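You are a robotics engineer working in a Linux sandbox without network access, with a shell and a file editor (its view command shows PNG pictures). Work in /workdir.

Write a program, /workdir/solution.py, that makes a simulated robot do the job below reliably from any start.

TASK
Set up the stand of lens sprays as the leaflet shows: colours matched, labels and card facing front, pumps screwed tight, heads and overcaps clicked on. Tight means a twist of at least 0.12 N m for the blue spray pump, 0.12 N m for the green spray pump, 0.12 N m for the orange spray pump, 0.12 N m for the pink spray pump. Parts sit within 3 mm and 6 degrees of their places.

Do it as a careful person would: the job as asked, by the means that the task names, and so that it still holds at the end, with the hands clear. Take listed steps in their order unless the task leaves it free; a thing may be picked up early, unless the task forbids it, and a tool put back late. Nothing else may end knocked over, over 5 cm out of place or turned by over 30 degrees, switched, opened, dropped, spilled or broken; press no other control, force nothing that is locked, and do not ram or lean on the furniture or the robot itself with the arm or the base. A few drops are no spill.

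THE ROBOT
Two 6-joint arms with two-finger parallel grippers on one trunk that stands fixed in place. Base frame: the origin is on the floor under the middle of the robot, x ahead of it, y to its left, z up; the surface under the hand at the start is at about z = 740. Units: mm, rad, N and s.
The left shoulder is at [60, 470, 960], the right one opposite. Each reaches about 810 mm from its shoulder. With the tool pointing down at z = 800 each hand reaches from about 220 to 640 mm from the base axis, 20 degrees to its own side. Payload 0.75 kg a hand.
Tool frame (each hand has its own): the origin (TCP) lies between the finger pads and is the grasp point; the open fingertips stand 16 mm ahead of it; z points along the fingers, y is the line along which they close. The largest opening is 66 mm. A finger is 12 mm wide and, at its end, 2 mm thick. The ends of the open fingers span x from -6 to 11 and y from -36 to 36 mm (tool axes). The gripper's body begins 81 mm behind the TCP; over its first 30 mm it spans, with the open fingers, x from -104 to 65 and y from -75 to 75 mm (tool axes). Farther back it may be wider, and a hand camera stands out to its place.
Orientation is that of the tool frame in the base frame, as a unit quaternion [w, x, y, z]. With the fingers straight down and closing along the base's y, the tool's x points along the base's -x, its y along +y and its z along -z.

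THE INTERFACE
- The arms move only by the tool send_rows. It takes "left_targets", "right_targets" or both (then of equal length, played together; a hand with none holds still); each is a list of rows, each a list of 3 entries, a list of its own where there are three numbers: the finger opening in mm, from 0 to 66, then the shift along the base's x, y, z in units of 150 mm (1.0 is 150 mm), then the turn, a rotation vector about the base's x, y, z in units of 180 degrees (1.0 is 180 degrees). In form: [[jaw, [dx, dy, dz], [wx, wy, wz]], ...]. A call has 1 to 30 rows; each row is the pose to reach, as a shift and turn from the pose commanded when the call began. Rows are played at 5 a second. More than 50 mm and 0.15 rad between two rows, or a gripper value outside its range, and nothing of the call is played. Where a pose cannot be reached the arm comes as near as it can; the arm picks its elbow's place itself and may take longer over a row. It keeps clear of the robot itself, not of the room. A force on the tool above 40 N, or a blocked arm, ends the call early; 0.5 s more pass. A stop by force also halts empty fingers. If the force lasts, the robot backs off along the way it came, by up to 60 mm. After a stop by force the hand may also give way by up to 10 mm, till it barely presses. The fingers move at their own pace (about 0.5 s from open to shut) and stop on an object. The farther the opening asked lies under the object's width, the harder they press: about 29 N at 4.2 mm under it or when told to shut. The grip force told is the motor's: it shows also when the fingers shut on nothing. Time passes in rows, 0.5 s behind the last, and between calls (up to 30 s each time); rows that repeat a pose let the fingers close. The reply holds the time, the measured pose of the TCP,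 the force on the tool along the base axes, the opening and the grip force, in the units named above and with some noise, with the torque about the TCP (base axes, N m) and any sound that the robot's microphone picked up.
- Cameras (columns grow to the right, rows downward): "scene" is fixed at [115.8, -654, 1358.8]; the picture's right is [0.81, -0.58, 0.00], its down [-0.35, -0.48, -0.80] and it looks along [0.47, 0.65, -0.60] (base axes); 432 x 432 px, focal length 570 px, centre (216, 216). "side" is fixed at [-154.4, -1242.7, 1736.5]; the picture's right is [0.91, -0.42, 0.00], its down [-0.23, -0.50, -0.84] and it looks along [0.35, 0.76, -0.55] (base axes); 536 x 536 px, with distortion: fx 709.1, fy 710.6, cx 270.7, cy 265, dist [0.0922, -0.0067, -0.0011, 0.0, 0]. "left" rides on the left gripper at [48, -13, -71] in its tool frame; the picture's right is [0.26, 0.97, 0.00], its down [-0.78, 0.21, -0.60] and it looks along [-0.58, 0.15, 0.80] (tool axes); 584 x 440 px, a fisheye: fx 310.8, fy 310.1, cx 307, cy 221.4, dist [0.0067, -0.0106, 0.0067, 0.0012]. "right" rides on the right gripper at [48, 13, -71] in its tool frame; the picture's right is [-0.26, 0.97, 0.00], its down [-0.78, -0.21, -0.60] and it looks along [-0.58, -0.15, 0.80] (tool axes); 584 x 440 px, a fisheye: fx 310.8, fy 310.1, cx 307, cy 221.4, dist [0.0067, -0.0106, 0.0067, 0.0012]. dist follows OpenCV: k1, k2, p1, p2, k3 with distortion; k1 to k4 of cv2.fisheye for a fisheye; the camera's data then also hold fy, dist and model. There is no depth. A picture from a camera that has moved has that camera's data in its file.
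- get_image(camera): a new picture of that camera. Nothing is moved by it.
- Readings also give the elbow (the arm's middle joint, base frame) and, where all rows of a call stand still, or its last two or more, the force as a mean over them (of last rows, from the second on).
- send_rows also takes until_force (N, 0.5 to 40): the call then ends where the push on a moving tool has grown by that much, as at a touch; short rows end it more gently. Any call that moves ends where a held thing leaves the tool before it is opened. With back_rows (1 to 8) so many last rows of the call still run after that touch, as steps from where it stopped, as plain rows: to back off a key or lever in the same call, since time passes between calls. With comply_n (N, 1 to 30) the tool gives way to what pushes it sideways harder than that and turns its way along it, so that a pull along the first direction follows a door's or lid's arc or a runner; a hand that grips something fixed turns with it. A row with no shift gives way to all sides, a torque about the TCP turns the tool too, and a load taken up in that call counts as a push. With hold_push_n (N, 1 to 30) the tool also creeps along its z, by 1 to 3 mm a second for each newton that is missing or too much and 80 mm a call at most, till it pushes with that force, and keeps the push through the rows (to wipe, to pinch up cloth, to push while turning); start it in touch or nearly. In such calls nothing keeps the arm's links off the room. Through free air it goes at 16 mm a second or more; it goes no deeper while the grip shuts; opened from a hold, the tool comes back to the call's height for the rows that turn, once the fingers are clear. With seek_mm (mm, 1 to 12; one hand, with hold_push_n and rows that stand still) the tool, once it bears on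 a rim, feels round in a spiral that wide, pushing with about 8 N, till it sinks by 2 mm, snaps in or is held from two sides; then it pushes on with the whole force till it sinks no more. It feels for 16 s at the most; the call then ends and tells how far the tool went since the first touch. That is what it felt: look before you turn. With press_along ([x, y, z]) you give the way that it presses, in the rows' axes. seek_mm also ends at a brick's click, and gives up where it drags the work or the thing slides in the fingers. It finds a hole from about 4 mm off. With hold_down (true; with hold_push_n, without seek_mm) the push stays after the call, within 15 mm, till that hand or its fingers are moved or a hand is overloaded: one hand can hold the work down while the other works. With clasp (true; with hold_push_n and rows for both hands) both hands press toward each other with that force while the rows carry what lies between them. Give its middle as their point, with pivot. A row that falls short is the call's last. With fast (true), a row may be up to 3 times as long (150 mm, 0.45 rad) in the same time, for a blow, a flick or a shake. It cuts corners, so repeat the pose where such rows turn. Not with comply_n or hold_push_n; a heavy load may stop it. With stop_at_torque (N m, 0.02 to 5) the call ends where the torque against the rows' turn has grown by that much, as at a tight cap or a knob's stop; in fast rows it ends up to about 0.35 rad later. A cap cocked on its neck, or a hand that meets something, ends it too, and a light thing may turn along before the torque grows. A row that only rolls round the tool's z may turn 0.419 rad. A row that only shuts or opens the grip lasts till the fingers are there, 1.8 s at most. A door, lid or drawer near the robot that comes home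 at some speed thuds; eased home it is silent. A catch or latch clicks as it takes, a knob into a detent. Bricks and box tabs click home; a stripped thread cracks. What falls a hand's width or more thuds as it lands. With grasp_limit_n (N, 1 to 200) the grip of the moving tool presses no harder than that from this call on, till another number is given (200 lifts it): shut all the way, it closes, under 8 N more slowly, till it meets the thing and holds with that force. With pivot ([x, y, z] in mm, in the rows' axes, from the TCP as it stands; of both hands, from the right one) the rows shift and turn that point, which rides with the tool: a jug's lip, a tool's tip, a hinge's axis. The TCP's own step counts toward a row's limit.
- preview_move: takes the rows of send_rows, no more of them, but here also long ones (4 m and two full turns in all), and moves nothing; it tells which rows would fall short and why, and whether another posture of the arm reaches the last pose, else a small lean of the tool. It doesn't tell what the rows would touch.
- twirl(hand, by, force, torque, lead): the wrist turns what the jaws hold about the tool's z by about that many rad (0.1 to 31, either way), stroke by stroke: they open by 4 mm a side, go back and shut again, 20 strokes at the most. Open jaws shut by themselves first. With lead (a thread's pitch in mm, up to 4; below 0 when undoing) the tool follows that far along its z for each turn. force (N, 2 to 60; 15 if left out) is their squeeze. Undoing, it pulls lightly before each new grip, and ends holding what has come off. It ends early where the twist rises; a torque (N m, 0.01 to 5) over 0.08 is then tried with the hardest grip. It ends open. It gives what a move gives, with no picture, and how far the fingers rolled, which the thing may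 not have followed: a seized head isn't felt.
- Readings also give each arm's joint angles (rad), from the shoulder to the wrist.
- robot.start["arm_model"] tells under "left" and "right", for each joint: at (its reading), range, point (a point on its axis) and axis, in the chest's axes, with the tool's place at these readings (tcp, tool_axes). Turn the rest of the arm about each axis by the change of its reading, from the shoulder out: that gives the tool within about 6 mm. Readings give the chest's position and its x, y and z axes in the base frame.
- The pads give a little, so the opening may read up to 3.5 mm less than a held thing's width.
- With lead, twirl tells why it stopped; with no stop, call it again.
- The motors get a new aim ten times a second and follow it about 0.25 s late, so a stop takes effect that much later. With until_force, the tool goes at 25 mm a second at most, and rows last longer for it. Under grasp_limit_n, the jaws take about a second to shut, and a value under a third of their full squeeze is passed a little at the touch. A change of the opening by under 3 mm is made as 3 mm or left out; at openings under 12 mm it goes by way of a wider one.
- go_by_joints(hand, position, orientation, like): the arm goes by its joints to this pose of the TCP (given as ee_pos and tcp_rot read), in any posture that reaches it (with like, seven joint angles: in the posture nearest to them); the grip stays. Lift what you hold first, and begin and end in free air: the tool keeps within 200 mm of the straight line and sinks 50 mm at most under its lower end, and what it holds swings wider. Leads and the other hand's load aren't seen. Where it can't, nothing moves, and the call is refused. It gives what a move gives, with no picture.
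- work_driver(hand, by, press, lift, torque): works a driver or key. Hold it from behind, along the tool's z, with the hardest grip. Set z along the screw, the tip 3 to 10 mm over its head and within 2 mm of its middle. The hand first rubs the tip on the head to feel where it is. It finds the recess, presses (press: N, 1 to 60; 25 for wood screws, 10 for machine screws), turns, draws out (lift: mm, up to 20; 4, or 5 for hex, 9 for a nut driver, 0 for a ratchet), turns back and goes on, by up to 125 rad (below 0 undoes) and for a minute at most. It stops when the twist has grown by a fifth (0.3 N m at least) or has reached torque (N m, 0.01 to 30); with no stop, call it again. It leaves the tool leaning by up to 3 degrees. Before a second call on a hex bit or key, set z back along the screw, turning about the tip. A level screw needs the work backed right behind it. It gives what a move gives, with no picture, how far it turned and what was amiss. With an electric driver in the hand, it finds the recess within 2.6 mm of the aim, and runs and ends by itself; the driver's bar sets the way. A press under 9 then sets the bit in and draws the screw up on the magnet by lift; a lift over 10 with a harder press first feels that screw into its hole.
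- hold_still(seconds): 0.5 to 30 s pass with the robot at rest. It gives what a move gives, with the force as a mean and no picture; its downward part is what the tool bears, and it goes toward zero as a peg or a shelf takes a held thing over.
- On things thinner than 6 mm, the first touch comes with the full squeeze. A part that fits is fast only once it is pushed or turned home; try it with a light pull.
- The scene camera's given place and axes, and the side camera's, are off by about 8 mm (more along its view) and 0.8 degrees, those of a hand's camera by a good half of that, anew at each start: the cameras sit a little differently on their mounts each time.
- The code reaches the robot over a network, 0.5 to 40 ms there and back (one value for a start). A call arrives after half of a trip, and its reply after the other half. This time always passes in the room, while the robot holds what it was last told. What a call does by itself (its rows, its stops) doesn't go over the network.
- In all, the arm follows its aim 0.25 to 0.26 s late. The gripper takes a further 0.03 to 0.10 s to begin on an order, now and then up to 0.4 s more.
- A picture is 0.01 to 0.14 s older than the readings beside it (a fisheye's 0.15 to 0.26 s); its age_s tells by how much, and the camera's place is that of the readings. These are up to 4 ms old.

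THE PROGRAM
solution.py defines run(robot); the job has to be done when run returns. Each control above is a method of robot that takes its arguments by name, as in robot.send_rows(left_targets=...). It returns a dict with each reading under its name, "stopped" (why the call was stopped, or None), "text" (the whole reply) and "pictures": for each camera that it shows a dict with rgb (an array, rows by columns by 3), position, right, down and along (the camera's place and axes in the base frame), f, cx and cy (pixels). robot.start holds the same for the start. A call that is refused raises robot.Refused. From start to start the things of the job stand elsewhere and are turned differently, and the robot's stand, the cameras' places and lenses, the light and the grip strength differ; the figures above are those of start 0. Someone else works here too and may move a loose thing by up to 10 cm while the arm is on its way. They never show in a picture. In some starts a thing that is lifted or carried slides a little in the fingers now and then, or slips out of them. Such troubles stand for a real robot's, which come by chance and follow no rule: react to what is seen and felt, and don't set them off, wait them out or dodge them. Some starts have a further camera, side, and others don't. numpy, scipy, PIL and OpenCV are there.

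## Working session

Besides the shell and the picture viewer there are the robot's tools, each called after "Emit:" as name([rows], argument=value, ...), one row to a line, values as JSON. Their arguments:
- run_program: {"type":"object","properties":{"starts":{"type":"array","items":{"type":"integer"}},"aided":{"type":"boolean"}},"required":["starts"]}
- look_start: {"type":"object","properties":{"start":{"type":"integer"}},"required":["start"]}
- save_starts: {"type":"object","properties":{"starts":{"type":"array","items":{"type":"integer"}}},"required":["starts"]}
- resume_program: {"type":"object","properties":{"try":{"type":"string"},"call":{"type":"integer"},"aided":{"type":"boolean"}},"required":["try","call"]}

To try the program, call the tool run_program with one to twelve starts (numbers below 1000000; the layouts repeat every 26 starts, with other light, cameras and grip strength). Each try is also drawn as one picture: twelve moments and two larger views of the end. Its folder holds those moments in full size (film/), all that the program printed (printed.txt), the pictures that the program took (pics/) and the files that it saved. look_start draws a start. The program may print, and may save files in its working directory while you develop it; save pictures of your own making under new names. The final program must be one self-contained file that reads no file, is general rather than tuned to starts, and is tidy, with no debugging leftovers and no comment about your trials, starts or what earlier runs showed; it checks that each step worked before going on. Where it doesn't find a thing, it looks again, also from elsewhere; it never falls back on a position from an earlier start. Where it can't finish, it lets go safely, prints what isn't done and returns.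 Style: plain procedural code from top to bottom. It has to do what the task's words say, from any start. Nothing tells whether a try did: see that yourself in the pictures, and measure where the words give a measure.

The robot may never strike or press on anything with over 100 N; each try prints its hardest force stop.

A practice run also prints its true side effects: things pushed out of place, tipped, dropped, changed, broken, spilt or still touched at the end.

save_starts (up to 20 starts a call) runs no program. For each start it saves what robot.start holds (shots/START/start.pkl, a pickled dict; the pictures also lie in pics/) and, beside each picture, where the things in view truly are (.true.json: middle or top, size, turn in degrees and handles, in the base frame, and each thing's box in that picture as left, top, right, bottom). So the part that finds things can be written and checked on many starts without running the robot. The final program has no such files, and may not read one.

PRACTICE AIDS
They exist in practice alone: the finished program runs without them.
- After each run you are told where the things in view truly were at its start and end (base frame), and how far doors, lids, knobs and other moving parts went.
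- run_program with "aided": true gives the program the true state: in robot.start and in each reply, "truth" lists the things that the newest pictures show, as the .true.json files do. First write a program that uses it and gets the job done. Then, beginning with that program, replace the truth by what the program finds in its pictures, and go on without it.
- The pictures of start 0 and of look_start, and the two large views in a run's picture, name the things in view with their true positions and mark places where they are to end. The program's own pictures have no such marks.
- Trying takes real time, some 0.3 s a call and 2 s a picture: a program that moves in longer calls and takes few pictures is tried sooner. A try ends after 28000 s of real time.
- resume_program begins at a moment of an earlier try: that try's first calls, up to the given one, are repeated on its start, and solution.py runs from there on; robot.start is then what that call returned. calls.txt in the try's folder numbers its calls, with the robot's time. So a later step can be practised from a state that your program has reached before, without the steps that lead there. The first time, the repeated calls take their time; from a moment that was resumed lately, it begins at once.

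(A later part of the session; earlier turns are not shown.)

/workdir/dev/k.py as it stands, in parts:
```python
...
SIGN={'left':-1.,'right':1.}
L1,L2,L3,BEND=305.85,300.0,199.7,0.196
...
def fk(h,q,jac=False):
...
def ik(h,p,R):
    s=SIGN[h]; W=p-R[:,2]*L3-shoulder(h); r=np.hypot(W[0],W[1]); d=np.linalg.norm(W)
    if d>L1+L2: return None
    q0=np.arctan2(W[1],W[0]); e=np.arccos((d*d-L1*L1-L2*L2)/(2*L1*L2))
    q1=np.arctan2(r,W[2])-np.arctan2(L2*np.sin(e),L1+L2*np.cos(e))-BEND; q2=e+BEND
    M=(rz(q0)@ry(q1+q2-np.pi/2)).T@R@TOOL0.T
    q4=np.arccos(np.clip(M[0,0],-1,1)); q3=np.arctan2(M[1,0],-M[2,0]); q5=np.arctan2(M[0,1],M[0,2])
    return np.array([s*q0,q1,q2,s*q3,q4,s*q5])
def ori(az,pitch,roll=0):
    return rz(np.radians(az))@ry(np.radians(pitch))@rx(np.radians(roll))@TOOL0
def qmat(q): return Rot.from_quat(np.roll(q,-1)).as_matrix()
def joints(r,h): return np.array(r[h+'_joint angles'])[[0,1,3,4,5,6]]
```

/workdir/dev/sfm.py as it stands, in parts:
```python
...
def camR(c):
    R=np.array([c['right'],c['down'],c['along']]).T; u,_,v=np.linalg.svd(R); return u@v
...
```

```bash
cd /workdir; cat > dev/fitk.py <<'E'
from sfm import *
def mount(h,L):
    P=[];Q=[]
    for l in L:
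        if l['h']!=h: continue
        p=np.array(l['r'][h+'_ee_pos']);R=qmat(l['r'][h+'_tcp_rot'])
        P.append(R.T@(l['pic']['position']-p));Q.append(R.T@camR(l['pic']))
    return np.mean(P,0),Rot.from_matrix(Q).mean().as_matrix(),np.std(P,0)
def grav(h,q):
    s=SIGN[h]; p,R,J=fk(h,q,True)
    a=q[1]+BEND; b=q[1]+q[2]-np.pi/2
    g=np.array([0,0,-1.]); 
    tw=J[3:].T@np.cross(R[:,2],g)   # tool-length lever
    tx=J[3:].T@np.cross(R[:,0],g)
    return np.sin(a),np.cos(b),tw,tx
for s in sys.argv[1:]:
    st,log=pickle.load(open(f'{s}/log.pkl','rb'))
    L=[l for l in log if 'pic' in l]
    C,R,X,cnt=pickle.load(open(f'{s}/sfm.pkl','rb'))
    M={h:mount(h,L) for h in SIGN}
    if s==sys.argv[1]: print(M)
    Q=[joints(l['r'],l['h']) for l in L]; G=[grav(l['h'],q) for l,q in zip(L,Q)]
    D=[q-ik(l['h'],*l['cmd']) for l,q in zip(L,Q)]
    for mode in (0,1,2):
        def res(x,full=False):
            out=[]
            Rg=Rot.from_rotvec(x[:3]).as_matrix()
            for i,l in enumerate(L):
                h=l['h']; y=x[7:31] if h=='left' else x[31:55]
                sa,cb,tw,tx=G[i]
                dq=y[:6].copy()
                if mode>=1: dq+=np.array([0,y[12]*sa+y[13]*cb+y[14]*tw[1],y[15]*cb+y[16]*tw[2],y[17]*tw[3],y[18]*tw[4],y[19]*tx[5]])
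                if mode>=2: dq+=np.array([0,0,0,y[20]*np.tanh(tw[3]*10),y[21]*np.tanh(tw[4]*10),y[22]*np.tanh(tx[5]*10)])
                p0,R0=fk(h,Q[i]); p1,R1=fk(h,Q[i]+dq)
                c0=l['pic']['position'];Rc=camR(l['pic'])
                c=p1+R1@(R0.T@(c0-p0)+y[6:9]); Rc=R1@Rot.from_rotvec(y[9:12]).as_matrix()@R0.T@Rc
                ct=(Rg@(C[i]-[500,0,800]))*(1+x[6])+[500,0,800]+x[3:6]
                out.append(np.r_[ct-c,Rot.from_matrix(Rg@R[i]@Rc.T).as_rotvec()*300])
            if full: return np.array(out)
            pr=np.r_[x[:3]*0,x[3:7]*0,np.tile(np.r_[[10]*6,[.1]*3,[50]*3,[5]*12],2)*x[7:]]
            return np.r_[np.ravel(out),pr]
        f=least_squares(res,np.zeros(55),x_scale='jac',max_nfev=8); x=f.x; e=res(x,True)
        print(s,'mode',mode,'rms',e[:,:3].std(0),np.degrees(e[:,3:].std(0)/300),'gauge',np.degrees(x[:3]),x[3:7])
        for y in (x[7:31],x[31:55]): print('    off',np.degrees(y[:6]),'cam',y[6:9],np.degrees(y[9:12]),'sag',np.degrees(y[12:23]) if mode else '')
E
cd dev; time python3 fitk.py ../runs/004_start{0,2,14}
```

```text
{'left': (array([ 48.13, -13.16, -71.87]), array([[ 0.26, -0.78, -0.58],
       [ 0.97,  0.21,  0.15],
       [-0.  , -0.6 ,  0.8 ]]), array([0.14, 0.15, 0.16])), 'right': (array([ 48.26,  13.44, -70.82]), array([[-0.25, -0.78, -0.58],
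       [ 0.97, -0.2 , -0.15],
       [-0.  , -0.6 ,  0.8 ]]), array([0.17, 0.19, 0.14]))}
../runs/004_start0 mode 0 rms [3.34 2.92 3.22] [1.02 0.9  0.61] gauge [-0.08 -0.13 -0.11] [-0.62 -0.57 -0.59  0.  ]
    off [ 0.58  0.27  0.19 -2.52 -0.31 -0.64] cam [ 1.34 -3.54  3.4 ] [-0.94 -0.67  0.75] sag 
    off [ 0.06  0.09 -0.04  1.03  0.73 -0.81] cam [-1.92  1.38 -5.  ] [-0.07  1.14 -0.89] sag 
../runs/004_start0 mode 1 rms [3.28 2.76 2.98] [1.07 0.82 0.55] gauge [-0.05 -0.15 -0.12] [-0.47 -0.61 -0.99 -0.  ]
    off [ 0.62  0.16  0.07 -2.4  -0.44 -0.58] cam [ 1.55 -3.38  2.52] [-0.97 -0.47  0.68] sag [ 0.17  0.16  0.34  0.08  0.14 -2.9  -0.7  -1.22 -0.   -0.    0.  ]
    off [ 0.05  0.07 -0.08  1.02  0.67 -0.83] cam [-2.1   1.26 -4.97] [-0.1   1.02 -0.91] sag [ 0.09  0.06  0.74 -0.09  0.13  0.77  0.91  0.03  0.    0.    0.  ]
../runs/004_start0 mode 2 rms [3.25 2.76 2.99] [1.07 0.82 0.53] gauge [-0.06 -0.16 -0.12] [-0.43 -0.69 -1.   -0.  ]
    off [ 0.63  0.16  0.09 -2.35 -0.4  -0.56] cam [ 1.71 -3.31  2.34] [-1.01 -0.36  0.66] sag [ 0.18  0.17  0.36  0.09  0.21 -2.14 -0.35 -1.8  -0.47 -0.39  0.03]
    off [ 0.04  0.07 -0.09  1.    0.66 -0.84] cam [-2.12  1.28 -4.9 ] [-0.11  0.99 -0.92] sag [ 0.1   0.07  0.72 -0.09  0.06  0.49  0.51 -0.08  0.16  0.21  0.05]
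../runs/004_start2 mode 0 rms [0.89 0.39 1.36] [0.18 0.11 0.14] gauge [ 0.19 -0.52  0.08] [0.63 0.98 0.84 0.  ]
    off [ 0.87  0.1  -0.01 -2.62 -0.3   0.21] cam [ 2.07 -0.92 -1.04] [-0.14 -0.14 -0.2 ] sag 
    off [ 0.02  0.35 -0.02  0.57 -0.4  -0.56] cam [-1.25 -0.3  -0.55] [ 0.23  0.36 -0.56] sag 
../runs/004_start2 mode 1 rms [0.83 0.41 1.24] [0.18 0.11 0.14] gauge [ 0.16 -0.52  0.1 ] [0.84 0.78 0.55 0.  ]
    off [ 0.89  0.08 -0.04 -2.6  -0.35  0.24] cam [ 2.   -0.71 -1.03] [-0.17 -0.11 -0.24] sag [-0.05  0.08  0.19 -0.04  0.24 -0.28 -0.26 -0.59 -0.    0.   -0.  ]
    off [-0.    0.13 -0.05  0.49 -0.32 -0.58] cam [-1.19 -0.45 -0.75] [ 0.17  0.35 -0.58] sag [ 0.31  0.14  0.31 -0.04  0.17  0.28 -0.55  0.48  0.    0.    0.  ]
../runs/004_start2 mode 2 rms [0.8  0.43 1.24] [0.18 0.11 0.13] gauge [ 0.16 -0.53  0.1 ] [0.86 0.76 0.58 0.  ]
    off [ 0.9   0.09 -0.04 -2.56 -0.33  0.24] cam [ 2.03 -0.63 -1.06] [-0.21 -0.08 -0.24] sag [-0.06  0.08  0.18 -0.04  0.26  0.03  0.24 -1.9  -0.16 -0.22  0.21]
    off [-0.    0.13 -0.05  0.49 -0.32 -0.58] cam [-1.19 -0.45 -0.73] [ 0.18  0.35 -0.58] sag [ 0.31  0.14  0.31 -0.04  0.17  0.24 -0.68  0.12  0.01  0.03  0.05]
../runs/004_start14 mode 0 rms [0.86 0.73 1.41] [0.16 0.12 0.16] gauge [ 0.1  -0.66  0.11] [ 2.14  1.11  2.03 -0.01]
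    off [ 0.51  0.21 -0.19 -1.06 -1.38  0.7 ] cam [ 2.67 -0.28 -1.02] [ 0.01  0.08 -0.72] sag 
    off [ 0.16  0.31 -0.29  0.24 -1.67  0.65] cam [-1.6  -0.42  2.2 ] [0.68 0.18 0.66] sag 
../runs/004_start14 mode 1 rms [0.71 0.61 1.32] [0.13 0.13 0.16] gauge [ 0.08 -0.69  0.14] [ 2.72  1.04  1.62 -0.01]
    off [ 0.5   0.15 -0.13 -1.14 -1.24  0.72] cam [ 2.28 -0.27 -0.88] [ 0.07 -0.07 -0.74] sag [ 0.11  0.13 -0.1  -0.21  0.39  0.71 -0.49  0.46 -0.    0.   -0.  ]
    off [ 0.14  0.13 -0.19  0.14 -1.58  0.64] cam [-1.69 -0.52  2.06] [0.62 0.14 0.65] sag [ 0.33  0.14  0.18 -0.22  0.01  0.44 -0.61  0.35  0.    0.    0.  ]
../runs/004_start14 mode 2 rms [0.71 0.59 1.31] [0.13 0.13 0.16] gauge [ 0.08 -0.7   0.14] [ 2.76  1.04  1.61 -0.01]
    off [ 0.5   0.15 -0.13 -1.13 -1.19  0.72] cam [ 2.19 -0.23 -0.89] [ 0.05 -0.1  -0.74] sag [ 0.1   0.13 -0.11 -0.19  0.39  0.58 -0.1   0.58  0.05 -0.18 -0.02]
    off [ 0.14  0.13 -0.19  0.14 -1.59  0.64] cam [-1.69 -0.54  2.1 ] [0.62 0.14 0.65] sag [ 0.33  0.14  0.18 -0.22  0.01  0.45 -0.53 -0.13 -0.01 -0.02  0.07]
real	0m41.160s
user	0m44.770s
sys	0m0.308s
```

```bash
cd /workdir; python3 - <<'E'
from PIL import Image
P='runs/003_start0/pics/'
cr=[('010_right',(255,150,385,250)),('013_right',(255,160,385,260)),('017_right',(190,130,290,210)),('017_right',(340,130,420,210)),('015_right',(280,230,400,330)),('020_right',(220,100,420,270)),('025_right',(0,90,130,220)),('031_left',(360,0,470,70))]
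W=Image.new('RGB',(4*450,2*400))
for i,(f,b) in enumerate(cr):
    im=Image.open(P+f+'.png').crop(b).rotate(180); s=min(450/im.width,400/im.height)
    W.paste(im.resize((int(im.width*s),int(im.height*s)),Image.BICUBIC),(450*(i%4),400*(i//4)))
W.save('/tmp/m.png')
import pickle,numpy as np
for s in range(0,26,3):
    st=pickle.load(open(f'shots/{s}/start.pkl','rb'))
    for h in('left','right'):
        from scipy.spatial.transform import Rotation as Rot
        c=st['pictures'][h];R=Rot.from_quat(np.roll(st[h+'_tcp_rot'],-1)).as_matrix()
        print(s,h,(R.T@(c['position']-st[h+'_ee_pos'])).round(1),(R.T@c['along']).round(3),(R.T@c['right']).round(3),c['f'],c['cx'],c['cy'],c['rgb'].shape,c['dist'])
E
```

```text
0 left [ 48.1 -13.2 -72. ] [-0.577  0.154  0.802] [0.258 0.966 0.   ] 310.8 307.0 221.4 (440, 584, 3) [ 0.0067 -0.0106  0.0067  0.0012]
0 right [ 48.3  13.4 -70.8] [-0.578 -0.152  0.802] [-0.255  0.967 -0.   ] 310.8 307.0 221.4 (440, 584, 3) [ 0.0067 -0.0106  0.0067  0.0012]
3 left [ 48.2 -13.2 -72. ] [-0.575  0.153  0.804] [ 0.257  0.966 -0.   ] 310.8 307.0 221.4 (440, 584, 3) [ 0.0067 -0.0106  0.0067  0.0012]
3 right [ 48.5  13.6 -71. ] [-0.576 -0.154  0.803] [-0.257  0.967  0.001] 310.8 307.0 221.4 (440, 584, 3) [ 0.0067 -0.0106  0.0067  0.0012]
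6 left [ 51.  -14.  -69.6] [-0.577  0.153  0.802] [0.257 0.966 0.001] 310.8 307.0 221.4 (440, 584, 3) [ 0.0067 -0.0106  0.0067  0.0012]
6 right [ 48.4  13.1 -70.6] [-0.578 -0.152  0.802] [-0.256  0.967 -0.001] 310.8 307.0 221.4 (440, 584, 3) [ 0.0067 -0.0106  0.0067  0.0012]
9 left [ 48.3 -13.2 -71.8] [-0.575  0.154  0.803] [ 0.255  0.967 -0.002] 310.8 307.0 221.4 (440, 584, 3) [ 0.0067 -0.0106  0.0067  0.0012]
9 right [ 48.2  13.5 -70.8] [-0.576 -0.153  0.803] [-0.258  0.966 -0.001] 310.8 307.0 221.4 (440, 584, 3) [ 0.0067 -0.0106  0.0067  0.0012]
12 left [ 47.9 -12.9 -71.5] [-0.576  0.153  0.803] [ 0.256  0.967 -0.001] 310.8 307.0 221.4 (440, 584, 3) [ 0.0067 -0.0106  0.0067  0.0012]
12 right [ 48.   13.2 -71. ] [-0.577 -0.15   0.803] [-0.256  0.967 -0.003] 310.8 307.0 221.4 (440, 584, 3) [ 0.0067 -0.0106  0.0067  0.0012]
15 left [ 48.  -13.2 -72. ] [-0.577  0.152  0.803] [0.255 0.967 0.   ] 310.8 307.0 221.4 (440, 584, 3) [ 0.0067 -0.0106  0.0067  0.0012]
15 right [ 48.2  13.6 -70.9] [-0.577 -0.155  0.802] [-0.258  0.966  0.001] 310.8 307.0 221.4 (440, 584, 3) [ 0.0067 -0.0106  0.0067  0.0012]
18 left [ 48.3 -13.1 -72. ] [-0.578  0.152  0.802] [0.256 0.967 0.001] 310.8 307.0 221.4 (440, 584, 3) [ 0.0067 -0.0106  0.0067  0.0012]
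18 right [ 48.3  13.1 -70.8] [-0.578 -0.152  0.802] [-0.256  0.967 -0.001] 310.8 307.0 221.4 (440, 584, 3) [ 0.0067 -0.0106  0.0067  0.0012]
21 left [ 48.1 -13.  -71.7] [-0.577  0.153  0.802] [ 0.256  0.967 -0.   ] 310.8 307.0 221.4 (440, 584, 3) [ 0.0067 -0.0106  0.0067  0.0012]
21 right [ 48.4  13.4 -70.8] [-0.577 -0.151  0.802] [-0.255  0.967 -0.001] 310.8 307.0 221.4 (440, 584, 3) [ 0.0067 -0.0106  0.0067  0.0012]
24 left [ 47.8 -13.2 -71.8] [-0.577  0.152  0.802] [0.255 0.967 0.   ] 310.8 307.0 221.4 (440, 584, 3) [ 0.0067 -0.0106  0.0067  0.0012]
24 right [ 48.1  13.3 -70.9] [-0.575 -0.154  0.804] [-0.257  0.966  0.001] 310.8 307.0 221.4 (440, 584, 3) [ 0.0067 -0.0106  0.0067  0.0012]
```

View /tmp/m.png

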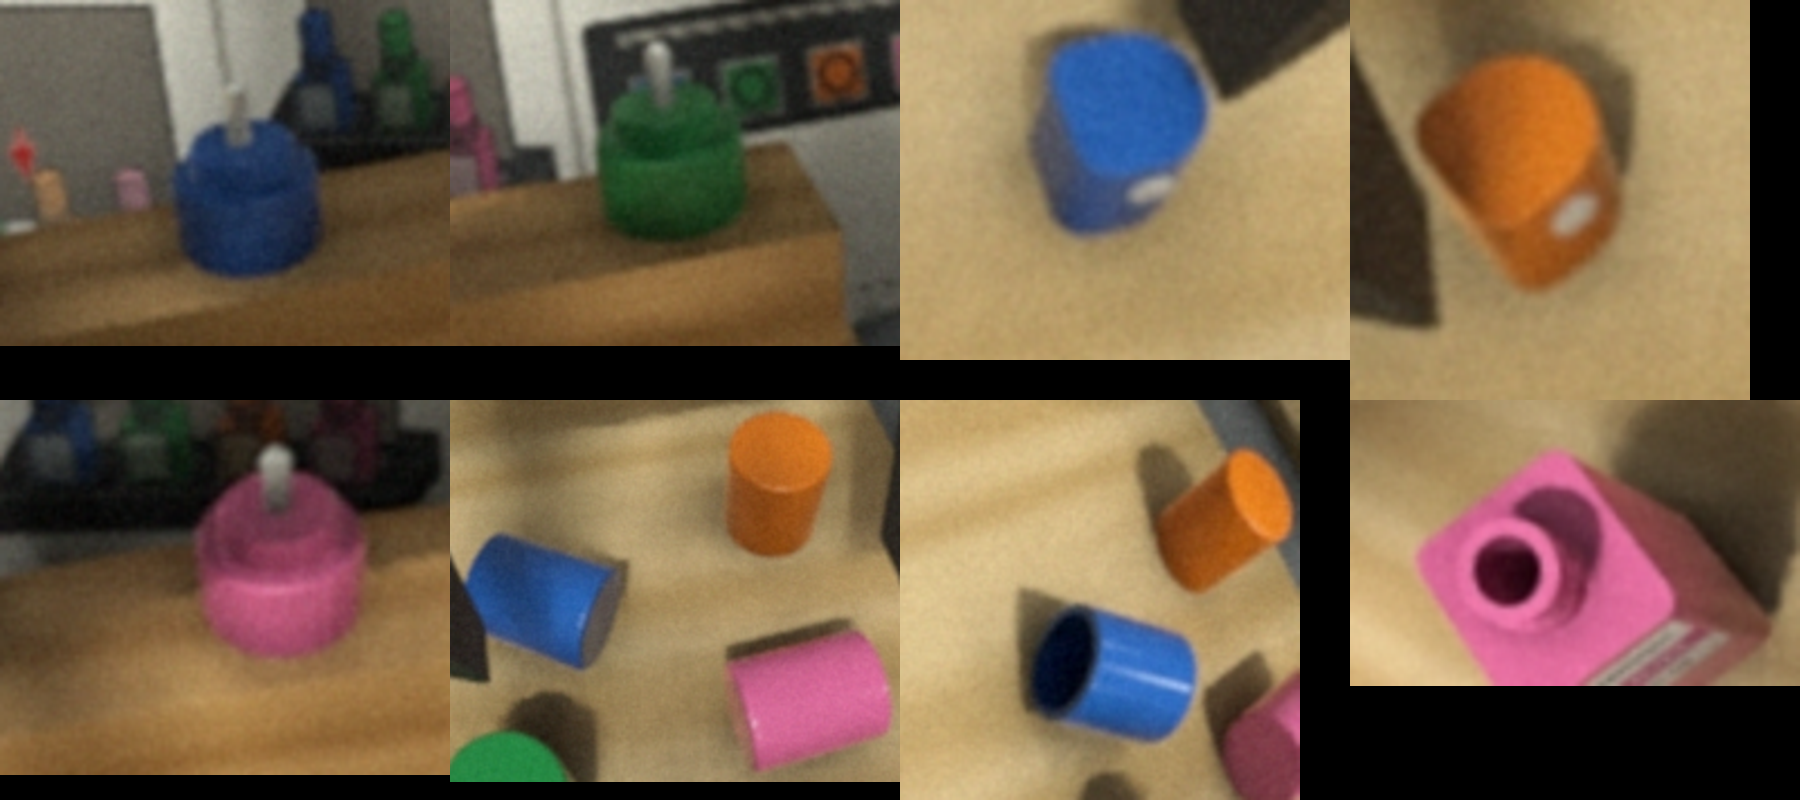

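```bash
cd /workdir/dev; cat > fitk2.py <<'E'
from sfm import *
def grav(h,q):
    p,R,J=fk(h,q,True); a=q[1]+BEND; b=q[1]+q[2]-np.pi/2
    tw=J[3:].T@np.cross(R[:,2],[0,0,-1.]); tx=J[3:].T@np.cross(R[:,0],[0,0,-1.])
    return np.sin(a),np.cos(b),tw,tx
for s in sys.argv[1:]:
    st,log=pickle.load(open(f'{s}/log.pkl','rb'))
    L=[l for l in log if 'pic' in l]
    C,R,X,cnt=pickle.load(open(f'{s}/sfm.pkl','rb'))
    card=np.array([t['centre'] for t in st['truth'] if 'card' in t['name']][0])
    m=(abs(X[:,2]-749)<12)&(X[:,0]>card[0]-320)&(X[:,0]<card[0]-30)&(X[:,1]>-800)&(X[:,1]<card[1]+130)
    Y=X[m]; 
    Q=[joints(l['r'],l['h']) for l in L]; G=[grav(l['h'],q) for l,q in zip(L,Q)]
    D=np.array([q-ik(l['h'],*l['cmd']) for l,q in zip(L,Q)])
    dirs=np.sign(np.diff([Q[0]]+Q,axis=0))
    def res(x,full=False):
        out=[]; Rg=Rot.from_rotvec(x[:3]).as_matrix(); g=lambda P:((P-[500,0,800])@Rg.T)*(1+x[6])+[500,0,800]+x[3:6]
        for i,l in enumerate(L):
            h=l['h']; y=x[7:19] if h=='left' else x[19:31]; z=x[31:]
            sa,cb,tw,tx=G[i]
            dq=y[:6]+np.array([0,z[0]*(sa+0.6*cb+0.15*tw[1]),z[1]*(cb+0.25*tw[2]),z[2]*tw[3],z[3]*tw[4],0])+z[4:10]*dirs[i]
            p0,R0=fk(h,Q[i]); p1,R1=fk(h,Q[i]+dq)
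            c0=l['pic']['position'];Rc=camR(l['pic'])
            c=p1+R1@(R0.T@(c0-p0)+y[6:9]); Rc=R1@Rot.from_rotvec(y[9:12]).as_matrix()@R0.T@Rc
            out.append(np.r_[g(C[i])-c,Rot.from_matrix(Rg@R[i]@Rc.T).as_rotvec()*300])
        if full: return np.array(out),g(Y),g(X)
        pr=np.r_[np.zeros(7),np.tile(np.r_[[10]*6,[.1]*3,[50]*3],2)*x[7:31],5*x[31:]]
        return np.r_[np.ravel(out),pr]
    f=least_squares(res,np.zeros(41),x_scale='jac',max_nfev=15,loss='soft_l1',f_scale=0.5); x=f.x; e,Yg,Xg=res(x,True)
    print(s,'mad',np.median(abs(e[:,:3]),0)*1.48,np.degrees(np.median(abs(e[:,3:]),0)*1.48/300),'max',np.sort(np.linalg.norm(e[:,:3],axis=1))[-5:])
    for y in (x[7:19],x[19:31]): print('    off',np.degrees(y[:6]),'cam',y[6:9],np.degrees(y[9:12]))
    print('    sag',np.degrees(x[31:35]),'dir',np.degrees(x[35:]))
    pf=least_squares(lambda a:Yg[:,2]-a[0]-a[1]*(Yg[:,0]-450)-a[2]*Yg[:,1],[749,0,0],loss='cauchy',f_scale=0.5)
    print('    plane',len(Y),pf.x[0],np.degrees(pf.x[1:]),np.median(abs(pf.fun)))
    m=(abs(Xg[:,0]-card[0])<12)&(abs(Xg[:,1]-card[1])<110)&(Xg[:,2]>780)
    print('    card',m.sum(),np.median(Xg[m],0)-card)
    for h in SIGN:
        I=[i for i,l in enumerate(L) if l['h']==h][1:]
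        print('   ',h,end=' ')
        for j in range(6):
            A=np.array([[1,dirs[i][j],[0,G[i][0]+.6*G[i][1],G[i][1],G[i][2][3],G[i][2][4],0][j]] for i in I])
            c=np.linalg.lstsq(A,D[I,j]*1000,rcond=None)[0]; print(c.round(0),round(np.std(D[I,j]*1000-A@c),1),end=' | ')
        print()
E
time python3 fitk2.py ../runs/004_start{0,2,14,24}
```

```text
../runs/004_start0 mad [2.16 1.87 2.23] [0.77 0.16 0.21] max [6.16 6.39 6.91 7.78 8.3 ]
    off [ 1.02  0.28  0.39 -2.77 -0.73 -0.33] cam [ 1.17 -4.77  4.07] [-1.61 -1.67  0.69]
    off [-0.29  0.26 -0.26  1.72  0.8  -1.08] cam [ 0.22  1.36 -6.75] [-0.    0.68 -1.41]
    sag [ 0.11  0.04 -1.15  0.69] dir [ 0.05 -0.08  0.03 -0.09  0.18  0.03]
    plane 344 749.20728313667 [-0.82 -0.26] 4.383306190065748
    card 147 [-4.49  2.25 53.69]
    left [-3.  2.  0.] 5.8 | [-18. -10.  18.] 8.6 | [-31.  -0.  38.] 12.1 | [ 22.  -6. -72.] 10.1 | [-4.  5. 33.] 10.7 | [-12.  -1.   0.] 12.9 | 
    right [0. 1. 0.] 6.0 | [-12. -10.  13.] 8.6 | [-26.  -6.  37.] 11.0 | [  4.  -3. -26.] 10.4 | [-2. -3. 14.] 8.4 | [-1.  0.  0.] 9.5 | 
../runs/004_start2 mad [0.27 0.28 0.24] [0.04 0.06 0.03] max [0.82 0.84 1.09 1.1  1.23]
    off [ 1.12  0.04 -0.24 -3.59  0.07  0.84] cam [ 2.21 -0.02 -4.62] [-0.32 -0.18 -0.02]
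    off [ 0.05 -0.01 -0.19  0.42 -0.59 -1.12] cam [-0.42  0.31 -0.92] [ 0.35  0.02 -0.03]
    sag [-0.01  0.01 -0.16 -0.06] dir [-0.01 -0.01  0.   -0.01  0.01 -0.01]
    plane 345 753.2951851407634 [ 1.09 -0.59] 3.5951107652251113
    card 140 [ -1.9  -10.64  62.83]
    left [-1.  1.  0.] 3.7 | [-17. -13.  17.] 5.8 | [-12.  -6.  22.] 10.7 | [ 18.  -3. -55.] 10.9 | [-9.  0. 50.] 8.9 | [-8.  2.  0.] 13.3 | 
    right [0. 0. 0.] 5.2 | [-14. -11.  13.] 7.3 | [16. -9. -6.] 9.1 | [  4.  -4. -27.] 10.0 | [-5. -2. 37.] 8.0 | [-1.  1.  0.] 9.7 | 
../runs/004_start14 mad [0.36 0.36 0.44] [0.05 0.06 0.05] max [1.2  1.21 1.25 1.36 1.78]
    off [ 0.51  0.47 -0.54 -1.87 -1.68  1.47] cam [ 1.69  1.11 -2.22] [-0.16 -0.13 -0.07]
    off [ 0.17  0.28 -0.56 -0.18 -2.08  1.38] cam [-2.3  -0.85  3.96] [ 0.82 -0.14  0.05]
    sag [-0.02  0.03  0.07 -0.14] dir [0.   0.01 0.01 0.01 0.   0.  ]
    plane 322 748.3878453470372 [ 1.01 -0.53] 4.452766416370238
    card 149 [ 5.03 -1.53 60.04]
    left [-4.  1.  0.] 3.7 | [-3. -8.  5.] 9.4 | [-1. -4.  4.] 14.8 | [ 20.  -5. -51.] 9.2 | [ 5.  3. 11.] 14.7 | [-14.  -4.   0.] 12.6 | 
    right [-1.  0.  0.] 4.3 | [-1. -9.  1.] 7.2 | [-22.  -6.  34.] 7.7 | [  6.  -2. -28.] 8.7 | [-4. -1. 20.] 8.0 | [-5.  2.  0.] 7.3 | 
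../runs/004_start24 mad [0.27 0.25 0.4 ] [0.03 0.05 0.04] max [1.02 1.12 1.24 1.25 1.36]
    off [ 0.48  0.05  0.22 -0.97 -0.66  2.9 ] cam [ 1.88  0.29 -5.12] [-0.56 -0.06 -0.51]
    off [ 0.42  0.37 -0.31 -1.29  0.35 -1.38] cam [-3.28 -1.94  1.77] [-0.22  0.34 -0.13]
    sag [ 0.03 -0.03 -0.13 -0.03] dir [-0.   -0.    0.    0.01  0.01  0.  ]
    plane 310 750.3781405279125 [-1.11 -1.06] 3.8381888421702
    card 142 [-2.4  -6.46 58.73]
    left [-3.  2.  0.] 4.4 | [-15.  -9.  16.] 10.2 | [-8.  0. 10.] 16.9 | [ 19.  -3. -57.] 10.5 | [-4.  6. 33.] 12.1 | [-14.   0.   0.] 11.7 | 
    right [-3.  2.  0.] 5.1 | [-14. -11.  14.] 8.2 | [ 0. -6.  9.] 9.5 | [  8.  -4. -13.] 10.0 | [-1. -2. 10.] 9.8 | [-7.  2.  0.] 9.3 | 
real	0m26.424s
user	0m28.347s
sys	0m0.395s
```

```bash
cd /workdir/dev; cat > fitf.py <<'E'
from sfm import *
np.set_printoptions(precision=1)
def grav(h,q):
    p,R,J=fk(h,q,True); a=q[1]+BEND; b=q[1]+q[2]-np.pi/2
    tw=J[3:].T@np.cross(R[:,2],[0,0,-1.])
    return np.array([0,np.sin(a)+0.6*np.cos(b)+0.15*tw[1],np.cos(b)+0.25*tw[2],tw[3],tw[4],0])
for s in sys.argv[1:]:
  st,log=pickle.load(open(f'{s}/log.pkl','rb'))
  for h in SIGN:
    L=[l for l in log if l['h']==h and l['tag']=='big']
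    Q=np.array([joints(l['r'],h) for l in L]); G=np.array([grav(h,q) for q in Q])
    dirs=[]; 
    for a,b in zip(L[:-1],L[1:]):
        (p0,R0),(p1,R1)=a['cmd'],b['cmd']; w=Rot.from_matrix(R1@R0.T).as_rotvec()
        z=np.zeros(6);qp=None
        for t in np.linspace(0,1,30):
            q=ik(h,p0+(p1-p0)*t,Rot.from_rotvec(w*t).as_matrix()@R0)
            if q is None: continue
            if qp is not None: z=np.clip(z+(q-qp)/np.array([3,14,10,4,4,4])*1000,-1,1)
            qp=q
        dirs.append(z)
    dirs=np.array(dirs); L=L[1:];Q=Q[1:];G=G[1:]
    def res(x):
        qc=np.array([ik(h,l['cmd'][0]+x[:3],l['cmd'][1]@Rot.from_rotvec(x[3:6]/1000).as_matrix()) for l in L])
        return np.r_[((Q-qc)*1000-G*x[6:12]+dirs*x[12:18]).ravel(),x*0.01]
    f=least_squares(res,np.zeros(18),loss='soft_l1',f_scale=3); x=f.x
    print(s[-8:],h,'off',x[:6],'sag',x[6:12],'b',x[12:],'res',f.fun[:-18].reshape(-1,6).std(0))
    if h=='right' and s==sys.argv[1]: print(np.c_[f.fun[:-18].reshape(-1,6),Q[:,2:5]][:14])
E
time python3 fitf.py ../runs/004_start{0,2,14,24}
```

```text
4_start0 left off [  0.3  -1.4   8.9  19.  -14.7   2. ] sag [-0.  15.6  9.  13.1  4.5 -0. ] b [ 0.5 13.1  3.8  3.6  1.6  4.7] res [ 3.4  5.3 10.1  3.6  6.7  4.8]
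4_start0 right off [ -0.6  -0.7   7.5 -11.7 -15.4   1.4] sag [ 0.  20.1  5.5  9.9  1.1  0. ] b [ 2.1 13.6  7.6  2.3  3.   4.9] res [3.3 4.  6.2 3.3 4.7 5. ]
[[-7.4  1.7  1.8  0.6 -4.  -3.2  2.2 -0.3  0.8]
 [-5.3 -0.6  1.4  1.2 -2.4 -2.4  0.8  0.   1.7]
 [ 0.2 -1.9 -1.7  4.1  2.2 -3.5  2.  -0.3  0.8]
 [-0.7  2.3  3.7  0.5 -0.7 -1.1  1.5 -0.1  1.3]
 [ 2.3  0.5 -2.2  3.  11.1 -4.5  1.5 -0.2  1.3]
 [-3.3  1.4 -8.3  7.   6.1 -7.5  2.4 -0.8  0.6]
 [ 0.7  3.5 -1.7 -5.1  2.9  4.   1.9  0.   1. ]
 [ 5.5 -0.9 -8.3 -0.2  6.   0.2  0.7 -0.2  1.6]
 [-4.8  1.8 -0.2  4.3  0.2 -6.4  1.2 -0.1  1.3]
 [-1.   6.7 -1.2  1.5  2.5 -7.2  1.3 -0.3  1.1]
 [ 1.4 -1.4 -1.3  0.8 -0.9 -5.6  2.2  0.3  0.9]
 [-2.   9.5 -2.4 -2.1 -2.3  1.8  2.  -0.   1.1]
 [ 4.2 -6.7  7.5  0.7 -0.1  7.4  1.4 -0.7  1.4]
 [-0.3 -1.3 -1.9  0.3  4.6  1.   1.6 -0.   1. ]]
4_start2 left off [  0.2  -0.9   7.4  17.1 -12.   -1.5] sag [-0.  13.5 10.9 12.3 11.   0. ] b [ 0.8 13.1  7.3  3.   4.3  3.3] res [3.1 3.4 6.  2.7 3.9 3.7]
4_start2 right off [ -0.3  -0.4   6.6 -13.5 -14.7   1.3] sag [-0.  18.3  4.2  9.7 18.5 -0. ] b [ 2.1 13.   7.3  3.   3.3  2.9] res [2.6 3.5 3.6 2.4 3.5 2.7]
_start14 left off [  0.4  -0.3   8.4  16.9 -11.7   1.6] sag [ 0.  12.7  9.1  5.   9.4  0. ] b [ 0.7 14.2  8.3  2.   2.4  2.8] res [2.  3.5 6.6 2.9 5.2 3.9]
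_start14 right off [ -0.5  -0.6   5.5 -11.4 -10.1  -1. ] sag [ 0.  16.2  4.5  4.6  4.7  0. ] b [ 1.2 11.8  5.9  1.6  0.9  2.9] res [1.7 3.7 4.1 2.8 3.5 3.5]
_start24 left off [  1.1  -0.8   9.7  16.8 -14.    2.1] sag [-0.  15.3  9.8 15.6 -6.5  0. ] b [-0.1 12.7  5.9  2.2  4.9  1.8] res [3.1 5.2 9.4 2.9 6.4 3.9]
_start24 right off [ -0.5  -0.8   6.7 -13.9 -10.2   0.7] sag [-0.  18.5  3.8 13.4  7.9  0. ] b [ 0.9 13.   4.9  2.   1.5  3.6] res [3.2 4.8 6.4 2.8 4.5 4.3]
real	0m3.303s
user	0m2.877s
sys	0m0.219s
```

```bash
cd /workdir; cat > dev/e2.py <<'E'
def quat(R): return [float(v) for v in np.roll(Rot.from_matrix(R).as_quat(),1)]
def run(robot):
    np.set_printoptions(precision=1,suppress=True,linewidth=170)
    h='right'
    p0=np.array([520,-60,900.]);R0=ori(35,50)
    r=robot.go_by_joints(hand='left',position=[300,380,1000],orientation=quat(ori(0,90)))
    r=robot.go_by_joints(hand=h,position=list(p0),orientation=quat(R0))
    q0=ik(h,p0,R0); cum=np.zeros(3); log=[]
    def show(tag,r):
        log.append((tag,cum.copy(),r))
        print(tag,cum,np.array(r[h+'_ee_pos'])-p0,((joints(r,h)-q0)*1000).round().astype(int),np.array(r.get(h+'_mean force',r[h+'_wrist_force'])),r['clock'],r['stopped'])
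    show('gbj',r); print(r['text'])
    def step(d,hold=0,n=1,tag='',**kw):
        d=np.array(d,float); cum[:]+=d
        show(tag,robot.send_rows(right_targets=[[66,list(d*(i+1)/n/150),[0,0,0]] for i in range(n)]+[[66,list(d/150),[0,0,0]]]*hold,**kw))
    for i in range(3): show('hold',robot.hold_still(seconds=1))
    for i in range(6): step([0,0,0],tag='zero')
    for i in range(4): step([0,0,0],hold=8,tag='zero8')
    for i in range(12): step([0,0.5,0],tag='y')
    for i in range(3): show('hold',robot.hold_still(seconds=0.5))
    for i in range(8): step([0,-0.5,0],hold=4,tag='y4')
    for i in range(12): step([0,0,-2],tag='z')
    for i in range(4): step([0,0,-4],n=8,tag='zslow')
    for i in range(4): step([0,0,10],n=2,until_force=20,tag='uf')
    for i in range(3):
        r=robot.go_by_joints(hand=h,position=list(p0),orientation=quat(R0)); cum[:]=0; show('gbj',r)
    print(robot.preview_move(right_targets=[[66,[1,0,0],[0,0,0]]]))
E
cat dev/k.py dev/e2.py > solution.py
```

```text
(no output)
```

Emit:
run_program(starts=[2])

```text
start 2: the program ran to its end; ended at 68 s after 62 calls; force stops 0; side effects: none; picture: runs/005_start2/film.png
truly, at the start (base frame, mm): blue atomiser bottle middle [365.0, 283.0, 786.0], turned 0.0 degrees; green atomiser bottle middle [292.0, 37.0, 786.0], turned -28.0 degrees; orange atomiser bottle middle [311.0, 121.0, 786.0], turned 6.0 degrees; pink atomiser bottle middle [482.0, 304.0, 786.0], turned 22.0 degrees; header card middle [590.0, 180.0, 835.0], turned -90.0 degrees; blue spray pump middle [588.0, -115.0, 795.0], turned -90.0 degrees; blue spray head middle [443.0, -235.0, 756.0], turned -90.0 degrees; blue overcap middle [383.0, -170.0, 762.0], turned -90.0 degrees; green spray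 pump middle [588.0, -235.0, 795.0], turned -90.0 degrees; green spray head middle [503.0, -235.0, 756.0], turned -90.0 degrees; green overcap middle [337.0, -186.0, 760.0], turned 117.0 degrees; orange spray pump middle [588.0, -55.0, 795.0], turned -90.0 degrees; orange spray head middle [458.0, -179.0, 756.0], turned 2.0 degrees; orange overcap middle [383.0, -235.0, 762.0], turned -90.0 degrees; pink spray pump middle [588.0, -175.0, 795.0], turned -90.0 degrees; pink spray head middle [503.0, -170.0, 756.0], turned -90.0 degrees
truly, at the end (base frame, mm): blue atomiser bottle middle [365.0, 283.0, 786.0], turned 0.0 degrees; green atomiser bottle middle [292.0, 37.0, 786.0], turned -28.0 degrees; orange atomiser bottle middle [311.0, 121.0, 786.0], turned 6.0 degrees; pink atomiser bottle middle [482.0, 304.0, 786.0], turned 22.0 degrees; header card middle [590.0, 180.0, 835.0], turned -90.0 degrees; blue spray pump middle [588.0, -115.0, 795.0], turned -90.0 degrees; blue spray head middle [443.0, -235.0, 756.0], turned -90.0 degrees; blue overcap middle [383.0, -170.0, 762.0], turned -90.0 degrees; green spray pump middle [588.0, -235.0, 795.0], turned -90.0 degrees; green spray head middle [503.0, -235.0, 756.0], turned -90.0 degrees; green overcap middle [337.0, -186.0, 760.0], turned 117.0 degrees; orange spray pump middle [588.0, -55.0, 795.0], turned -90.0 degrees; orange spray head middle [458.0, -179.0, 756.0], turned 2.0 degrees; orange overcap middle [383.0, -235.0, 762.0], turned -90.0 degrees; pink spray pump middle [588.0, -175.0, 795.0], turned -90.0 degrees; pink spray head middle [503.0, -170.0, 756.0], turned -90.0 degrees
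46.1 None
z [ 0.  2. -4.] [ -2.4   1.7 -11. ] [ 4 20 -5  5  2 -1] [0.8 1.9 2.4] 46.8 None
z [ 0.  2. -6.] [ -2.3   2.  -11.2] [ 4 20 -2  5 -3 -1] [0.5 0.3 3.5] 47.5 None
z [ 0.  2. -8.] [ -2.6   1.4 -12.8] [  4  20   4   1 -10   3] [0.9 0.3 3.2] 48.3 None
z [  0.   2. -10.] [ -2.5   1.9 -15.2] [  4  24   4  -1 -15   3] [0.8 0.7 2.7] 49.0 None
z [  0.   2. -12.] [ -2.5   1.2 -18. ] [  4  27   7  -6 -20   8] [-0.9 -0.4  3. ] 49.7 None
z [  0.   2. -14.] [ -2.2   1.5 -19.7] [  4  33   7  -8 -24  10] [0.4 1.1 2.6] 50.4 None
z [  0.   2. -16.] [ -3.    0.9 -22.1] [  4  33  12 -11 -29  13] [-1.3 -0.6  3.1] 51.1 None
z [  0.   2. -18.] [ -2.7   1.3 -23.7] [  4  36  12 -13 -34  15] [0.2 0.3 3.1] 51.8 None
z [  0.   2. -20.] [ -2.8   0.9 -25.2] [  4  38  16 -16 -40  20] [0.6 0.9 2.9] 52.5 None
z [  0.   2. -22.] [ -2.7   1.4 -28.2] [  4  45  16 -18 -45  22] [0.5 0.3 2.8] 53.2 None
z [  0.   2. -24.] [ -2.9   0.9 -30.1] [  4  47  19 -22 -48  27] [1.4 0.1 2.7] 54.0 None
zslow [  0.   2. -28.] [ -2.7   1.1 -34.3] [  4  52  23 -27 -59  33] [-0.8  0.6  3.8] 56.1 None
zslow [  0.   2. -32.] [ -2.7   1.3 -37.7] [  4  59  23 -30 -66  36] [-0.9 -0.3  3.4] 58.2 None
zslow [  0.   2. -36.] [ -2.5   0.9 -42.1] [  4  67  26 -39 -76  45] [-2.2 -2.1  2.4] 60.3 None
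zslow [  0.   2. -40.] [ -2.3   1.1 -45. ] [  4  73  26 -41 -83  45] [-0.3  0.9  3.2] 62.4 None
uf [  0.   2. -30.] [ -4.1  -0.4 -46.7] [  4  73  26 -30 -68  36] [-0.4  0.6 -2.4] 63.3 None
uf [  0.   2. -20.] [ -5.9  -2.2 -48.3] [  4  73  23 -16 -45  24] [ 1.9  0.3 -5.8] 64.2 None
uf [  0.   2. -10.] [ -5.6  -1.9 -39.4] [  4  59  14  -4 -22   8] [ 1.9  2.3 -6.5] 65.1 None
uf [0. 2. 0.] [ -5.4  -1.9 -29. ] [ 4 43  5  3  4  3] [ 1.   1.3 -6. ] 66.0 None
gbj [0. 0. 0.] [ -5.2  -1.5 -25.3] [ 4 36  5  6  4 -2] [ 5.8  5.9 -3.9] 66.8 None
gbj [0. 0. 0.] [ -4.8  -1.9 -25.3] [ 2 36  5  8  4 -6] [ 6.   6.4 -4.1] 67.5 None
gbj [0. 0. 0.] [ -4.8  -1.9 -25.3] [ 2 36  5  8  4 -6] [ 7.1  6.7 -4.4] 68.2 None
{'stopped': None, 'text': 'right hand would fall short: row 1 (row 1: joint 2 at its end (1 is at the shoulder); short by 9.0 mm and 0.0 rad; no clear posture reaches the last pose from here; it does with the tool turned by [0.297, -0.436, 0.0] rad about the base axes)', 'right hand would fall short': 'row 1 (row 1: joint 2 at its end (1 is at the shoulder); short by 9.0 mm and 0.0 rad; no clear posture reaches the last pose from here; it does with the tool turned by [0.297, -0.436, 0.0] rad about the base axes)', 'pictures': {}}
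```

```bash
cd /workdir; grep -vE "^(left_|chest|right_)" runs/005_start2/printed.txt | head -45
```

```text
gbj [0. 0. 0.] [-1.1 -3.4 -6.8] [-3  6  4  1  9  8] [-1.3 -1.4  2.7] 3.6 None
clock: 3.6
hold [0. 0. 0.] [-1.  -3.4 -7. ] [-3  6  4  1  9  8] [-1.6 -1.7  2.8] 5.1 None
hold [0. 0. 0.] [-1.  -3.4 -7. ] [-3  6  4  1  9  8] [-1.5 -1.8  2.7] 6.6 None
hold [0. 0. 0.] [-1.  -3.4 -7. ] [-3  6  4  1  9  8] [-1.4 -1.4  2.9] 8.1 None
zero [0. 0. 0.] [-1.  -3.4 -7. ] [-3  6  4  1  9  8] [-1.6 -1.6  2.9] 8.9 None
zero [0. 0. 0.] [-1.  -3.4 -7. ] [-3  6  4  1  9  8] [-1.6 -1.3  3. ] 9.6 None
zero [0. 0. 0.] [-1.  -3.4 -7. ] [-3  6  4  1  9  8] [-1.5 -1.6  2.5] 10.3 None
zero [0. 0. 0.] [-1.  -3.4 -7. ] [-3  6  4  1  9  8] [-1.2 -1.7  2.7] 11.0 None
zero [0. 0. 0.] [-1.  -3.4 -7. ] [-3  6  4  1  9  8] [-1.3 -1.4  2.7] 11.7 None
zero [0. 0. 0.] [-1.  -3.4 -7. ] [-3  6  4  1  9  8] [-1.6 -1.6  2.4] 12.4 None
zero8 [0. 0. 0.] [-1.  -3.4 -7. ] [-3  6  4  1  9  8] [-1.4 -1.6  2.6] 14.7 None
zero8 [0. 0. 0.] [-1.  -3.4 -7. ] [-3  6  4  1  9  8] [-1.3 -1.6  2.9] 17.0 None
zero8 [0. 0. 0.] [-1.  -3.4 -7. ] [-3  6  4  1  9  8] [-1.6 -1.8  2.7] 19.3 None
zero8 [0. 0. 0.] [-1.  -3.4 -7. ] [-3  6  4  1  9  8] [-1.7 -1.5  2.8] 21.6 None
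y [0.  0.5 0. ] [-0.9 -3.4 -7. ] [-3  6  4 -1  9  8] [-0.8 -0.8  2.3] 22.4 None
y [0. 1. 0.] [-1.9 -2.1 -7.7] [-2  8  4  3  9 -1] [-1.9 -2.6  1.9] 23.2 None
y [0.  1.5 0. ] [-2.1 -2.1 -9.5] [-2 12  4  6  9 -4] [-5.7 -5.7  2.2] 23.9 None
y [0. 2. 0.] [-2.1 -2.1 -9.5] [-2 12  4  6  9 -4] [-5.7 -5.6  1.6] 24.6 None
y [0.  2.5 0. ] [-2.1 -2.1 -9.5] [-2 12  4  6  9 -4] [-5.5 -5.3  1.5] 25.3 None
y [0. 3. 0.] [-2.2 -2.2 -9.9] [-2 12  4  6  9 -4] [-6.  -6.1  0.9] 26.0 None
y [0.  3.5 0. ] [-2.2 -2.2 -9.9] [-2 12  4  6  9 -4] [-6.2 -6.   0.5] 26.7 None
y [0. 4. 0.] [ -2.1  -0.4 -10.1] [ 2 15 -3  6  9 -2] [-4.8 -5.4  1.1] 27.4 None
y [0.  4.5 0. ] [ -2.1  -0.4 -10.1] [ 2 15 -3  6  9 -2] [-4.6 -5.7  1. ] 28.2 None
y [0. 5. 0.] [ -1.9   0.  -10.2] [ 2 17 -5  6  9 -2] [-5.8 -6.6  0.9] 28.9 None
y [0.  5.5 0. ] [ -1.8   1.6 -10.2] [ 4 20 -9  5  9  1] [-7.  -6.8  0.9] 29.6 None
y [0. 6. 0.] [ -1.8   1.6 -10.2] [ 4 20 -9  5  9  1] [-6.3 -6.5  0.9] 30.3 None
hold [0. 6. 0.] [ -1.8   1.6 -10.2] [ 4 20 -9  5  9  1] [-6.4 -6.9  0.7] 31.3 None
hold [0. 6. 0.] [ -1.8   1.6 -10.2] [ 4 20 -9  5  9  1] [-6.5 -6.8  0.7] 32.3 None
hold [0. 6. 0.] [ -1.8   1.6 -10.2] [ 4 20 -9  5  9  1] [-6.5 -7.1  0.7] 33.3 None
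y4 [0.  5.5 0. ] [ -1.8   1.6 -10.2] [ 4 20 -9  5  9  1] [-6.5 -6.8  0.9] 34.8 None
y4 [0. 5. 0.] [-1.6  1.7 -9.7] [  4  20 -12   5  13   1] [-6.4 -6.6  0.2] 36.4 None
y4 [0.  4.5 0. ] [-1.6  1.7 -9.7] [  4  20 -10   5  13   1] [-3.3 -3.7  1. ] 37.9 None
y4 [0. 4. 0.] [-1.7  1.7 -9.7] [  4  20 -10   5  13   1] [-1.8 -1.4  1.6] 39.4 None
y4 [0.  3.5 0. ] [-1.7  1.7 -9.7] [  4  20 -10   5  13   1] [-1.6 -1.5  1.3] 40.9 None
y4 [0. 3. 0.] [-1.7  1.7 -9.8] [  4  20 -10   5  13   1] [-0.2  0.4  1.5] 42.4 None
y4 [0.  2.5 0. ] [-1.7  1.7 -9.8] [  4  20 -10   5  13   1] [-0.4  0.6  1.5] 43.9 None
y4 [0. 2. 0.] [ -2.5   1.1 -11.2] [ 4 20 -7  5 11 -1] [2.6 3.2 1.1] 45.4 None
z [ 0.  2. -2.] [ -2.5   1.3 -11.3] [ 4 20 -5  5  7 -1] [2.5 2.5 1.3] 46.1 None
z [ 0.  2. -4.] [ -2.4   1.7 -11. ] [ 4 20 -5  5  2 -1] [0.8 1.9 2.4] 46.8 None
z [ 0.  2. -6.] [ -2.3   2.  -11.2] [ 4 20 -2  5 -3 -1] [0.5 0.3 3.5] 47.5 None
z [ 0.  2. -8.] [ -2.6   1.4 -12.8] [  4  20   4   1 -10   3] [0.9 0.3 3.2] 48.3 None
z [  0.   2. -10.] [ -2.5   1.9 -15.2] [  4  24   4  -1 -15   3] [0.8 0.7 2.7] 49.0 None
z [  0.   2. -12.] [ -2.5   1.2 -18. ] [  4  27   7  -6 -20   8] [-0.9 -0.4  3. ] 49.7 None
z [  0.   2. -14.] [ -2.2   1.5 -19.7] [  4  33   7  -8 -24  10] [0.4 1.1 2.6] 50.4 None
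```

```bash
cd /workdir; cat > /tmp/c.py <<'E'
import pickle,json,numpy as np,cv2
W=np.zeros((800,1600,3),np.uint8)+40
rows=[]
for s in range(26):
    st=pickle.load(open(f'shots/{s}/start.pkl','rb'))
    for c in('left','right'):
        rgb=st['pictures'][c]['rgb']; f=cv2.GaussianBlur(rgb.astype(np.float32),(0,0),1)+4
        hsv=cv2.cvtColor(f/259,cv2.COLOR_RGB2HSV)
        m=(hsv[...,2]>0.2)&(hsv[...,1]>0.25)
        px=rgb[m][::7]; h=hsv[m][::7]
        W[np.clip((1-h[:,1])*1060,0,799).astype(int),(((h[:,0]+60)%360)/360*1599).astype(int)]=px
        wood=np.median(hsv[m&(hsv[...,0]>20)&(hsv[...,0]<60)],0)
        o=[]
        for t in json.load(open(f'shots/{s}/pics/000_{c}.true.json'))['things']:
            if t['name'] in('orange overcap','orange atomiser bottle'):
                l,tp,r,b=t['box']; P=hsv[max(tp,0):b,max(l,0):r].reshape(-1,3); P=P[P[:,2]>.25]
                if len(P)>100: o.append(np.median(P[P[:,1]>np.percentile(P[:,1],70)],0).round(2).tolist())
        if s%2==0: print(s,c,wood.round(2),[[round(v,2) for v in x] for x in o])
for d in range(0,360,20): cv2.putText(W,str(d),(int((d+60)%360/360*1599),790),0,0.5,(255,255,255))
for v in (.3,.4,.5,.6,.7,.8,.9): cv2.putText(W,str(v),(0,int((1-v)*1060)),0,0.5,(255,255,255))
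cv2.imwrite('/tmp/m.png',W[...,::-1])
E
python3 /tmp/c.py
```

```text
0 left [38.11  0.4   0.73] [[27.3, 0.86, 0.78], [26.95, 0.83, 0.64]]
0 right [38.97  0.41  0.65] [[25.55, 0.87, 0.51], [29.45, 0.83, 0.86]]
2 left [33.78  0.45  0.77] [[26.72, 0.87, 0.9], [25.44, 0.84, 0.66]]
2 right [38.08  0.38  0.69] [[27.03, 0.78, 0.61], [29.75, 0.87, 0.92]]
4 left [36.33  0.4   0.74] [[27.98, 0.81, 0.86], [26.34, 0.75, 0.76]]
4 right [35.83  0.44  0.69] [[26.65, 0.84, 0.76], [28.13, 0.84, 0.86]]Traceback (most recent call last):
  File "/tmp/c.py", line 16, in <module>
    l,tp,r,b=t['box']; P=hsv[max(tp,0):b,max(l,0):r].reshape(-1,3); P=P[P[:,2]>.25]
             ~^^^^^^^
KeyError: 'box'
```

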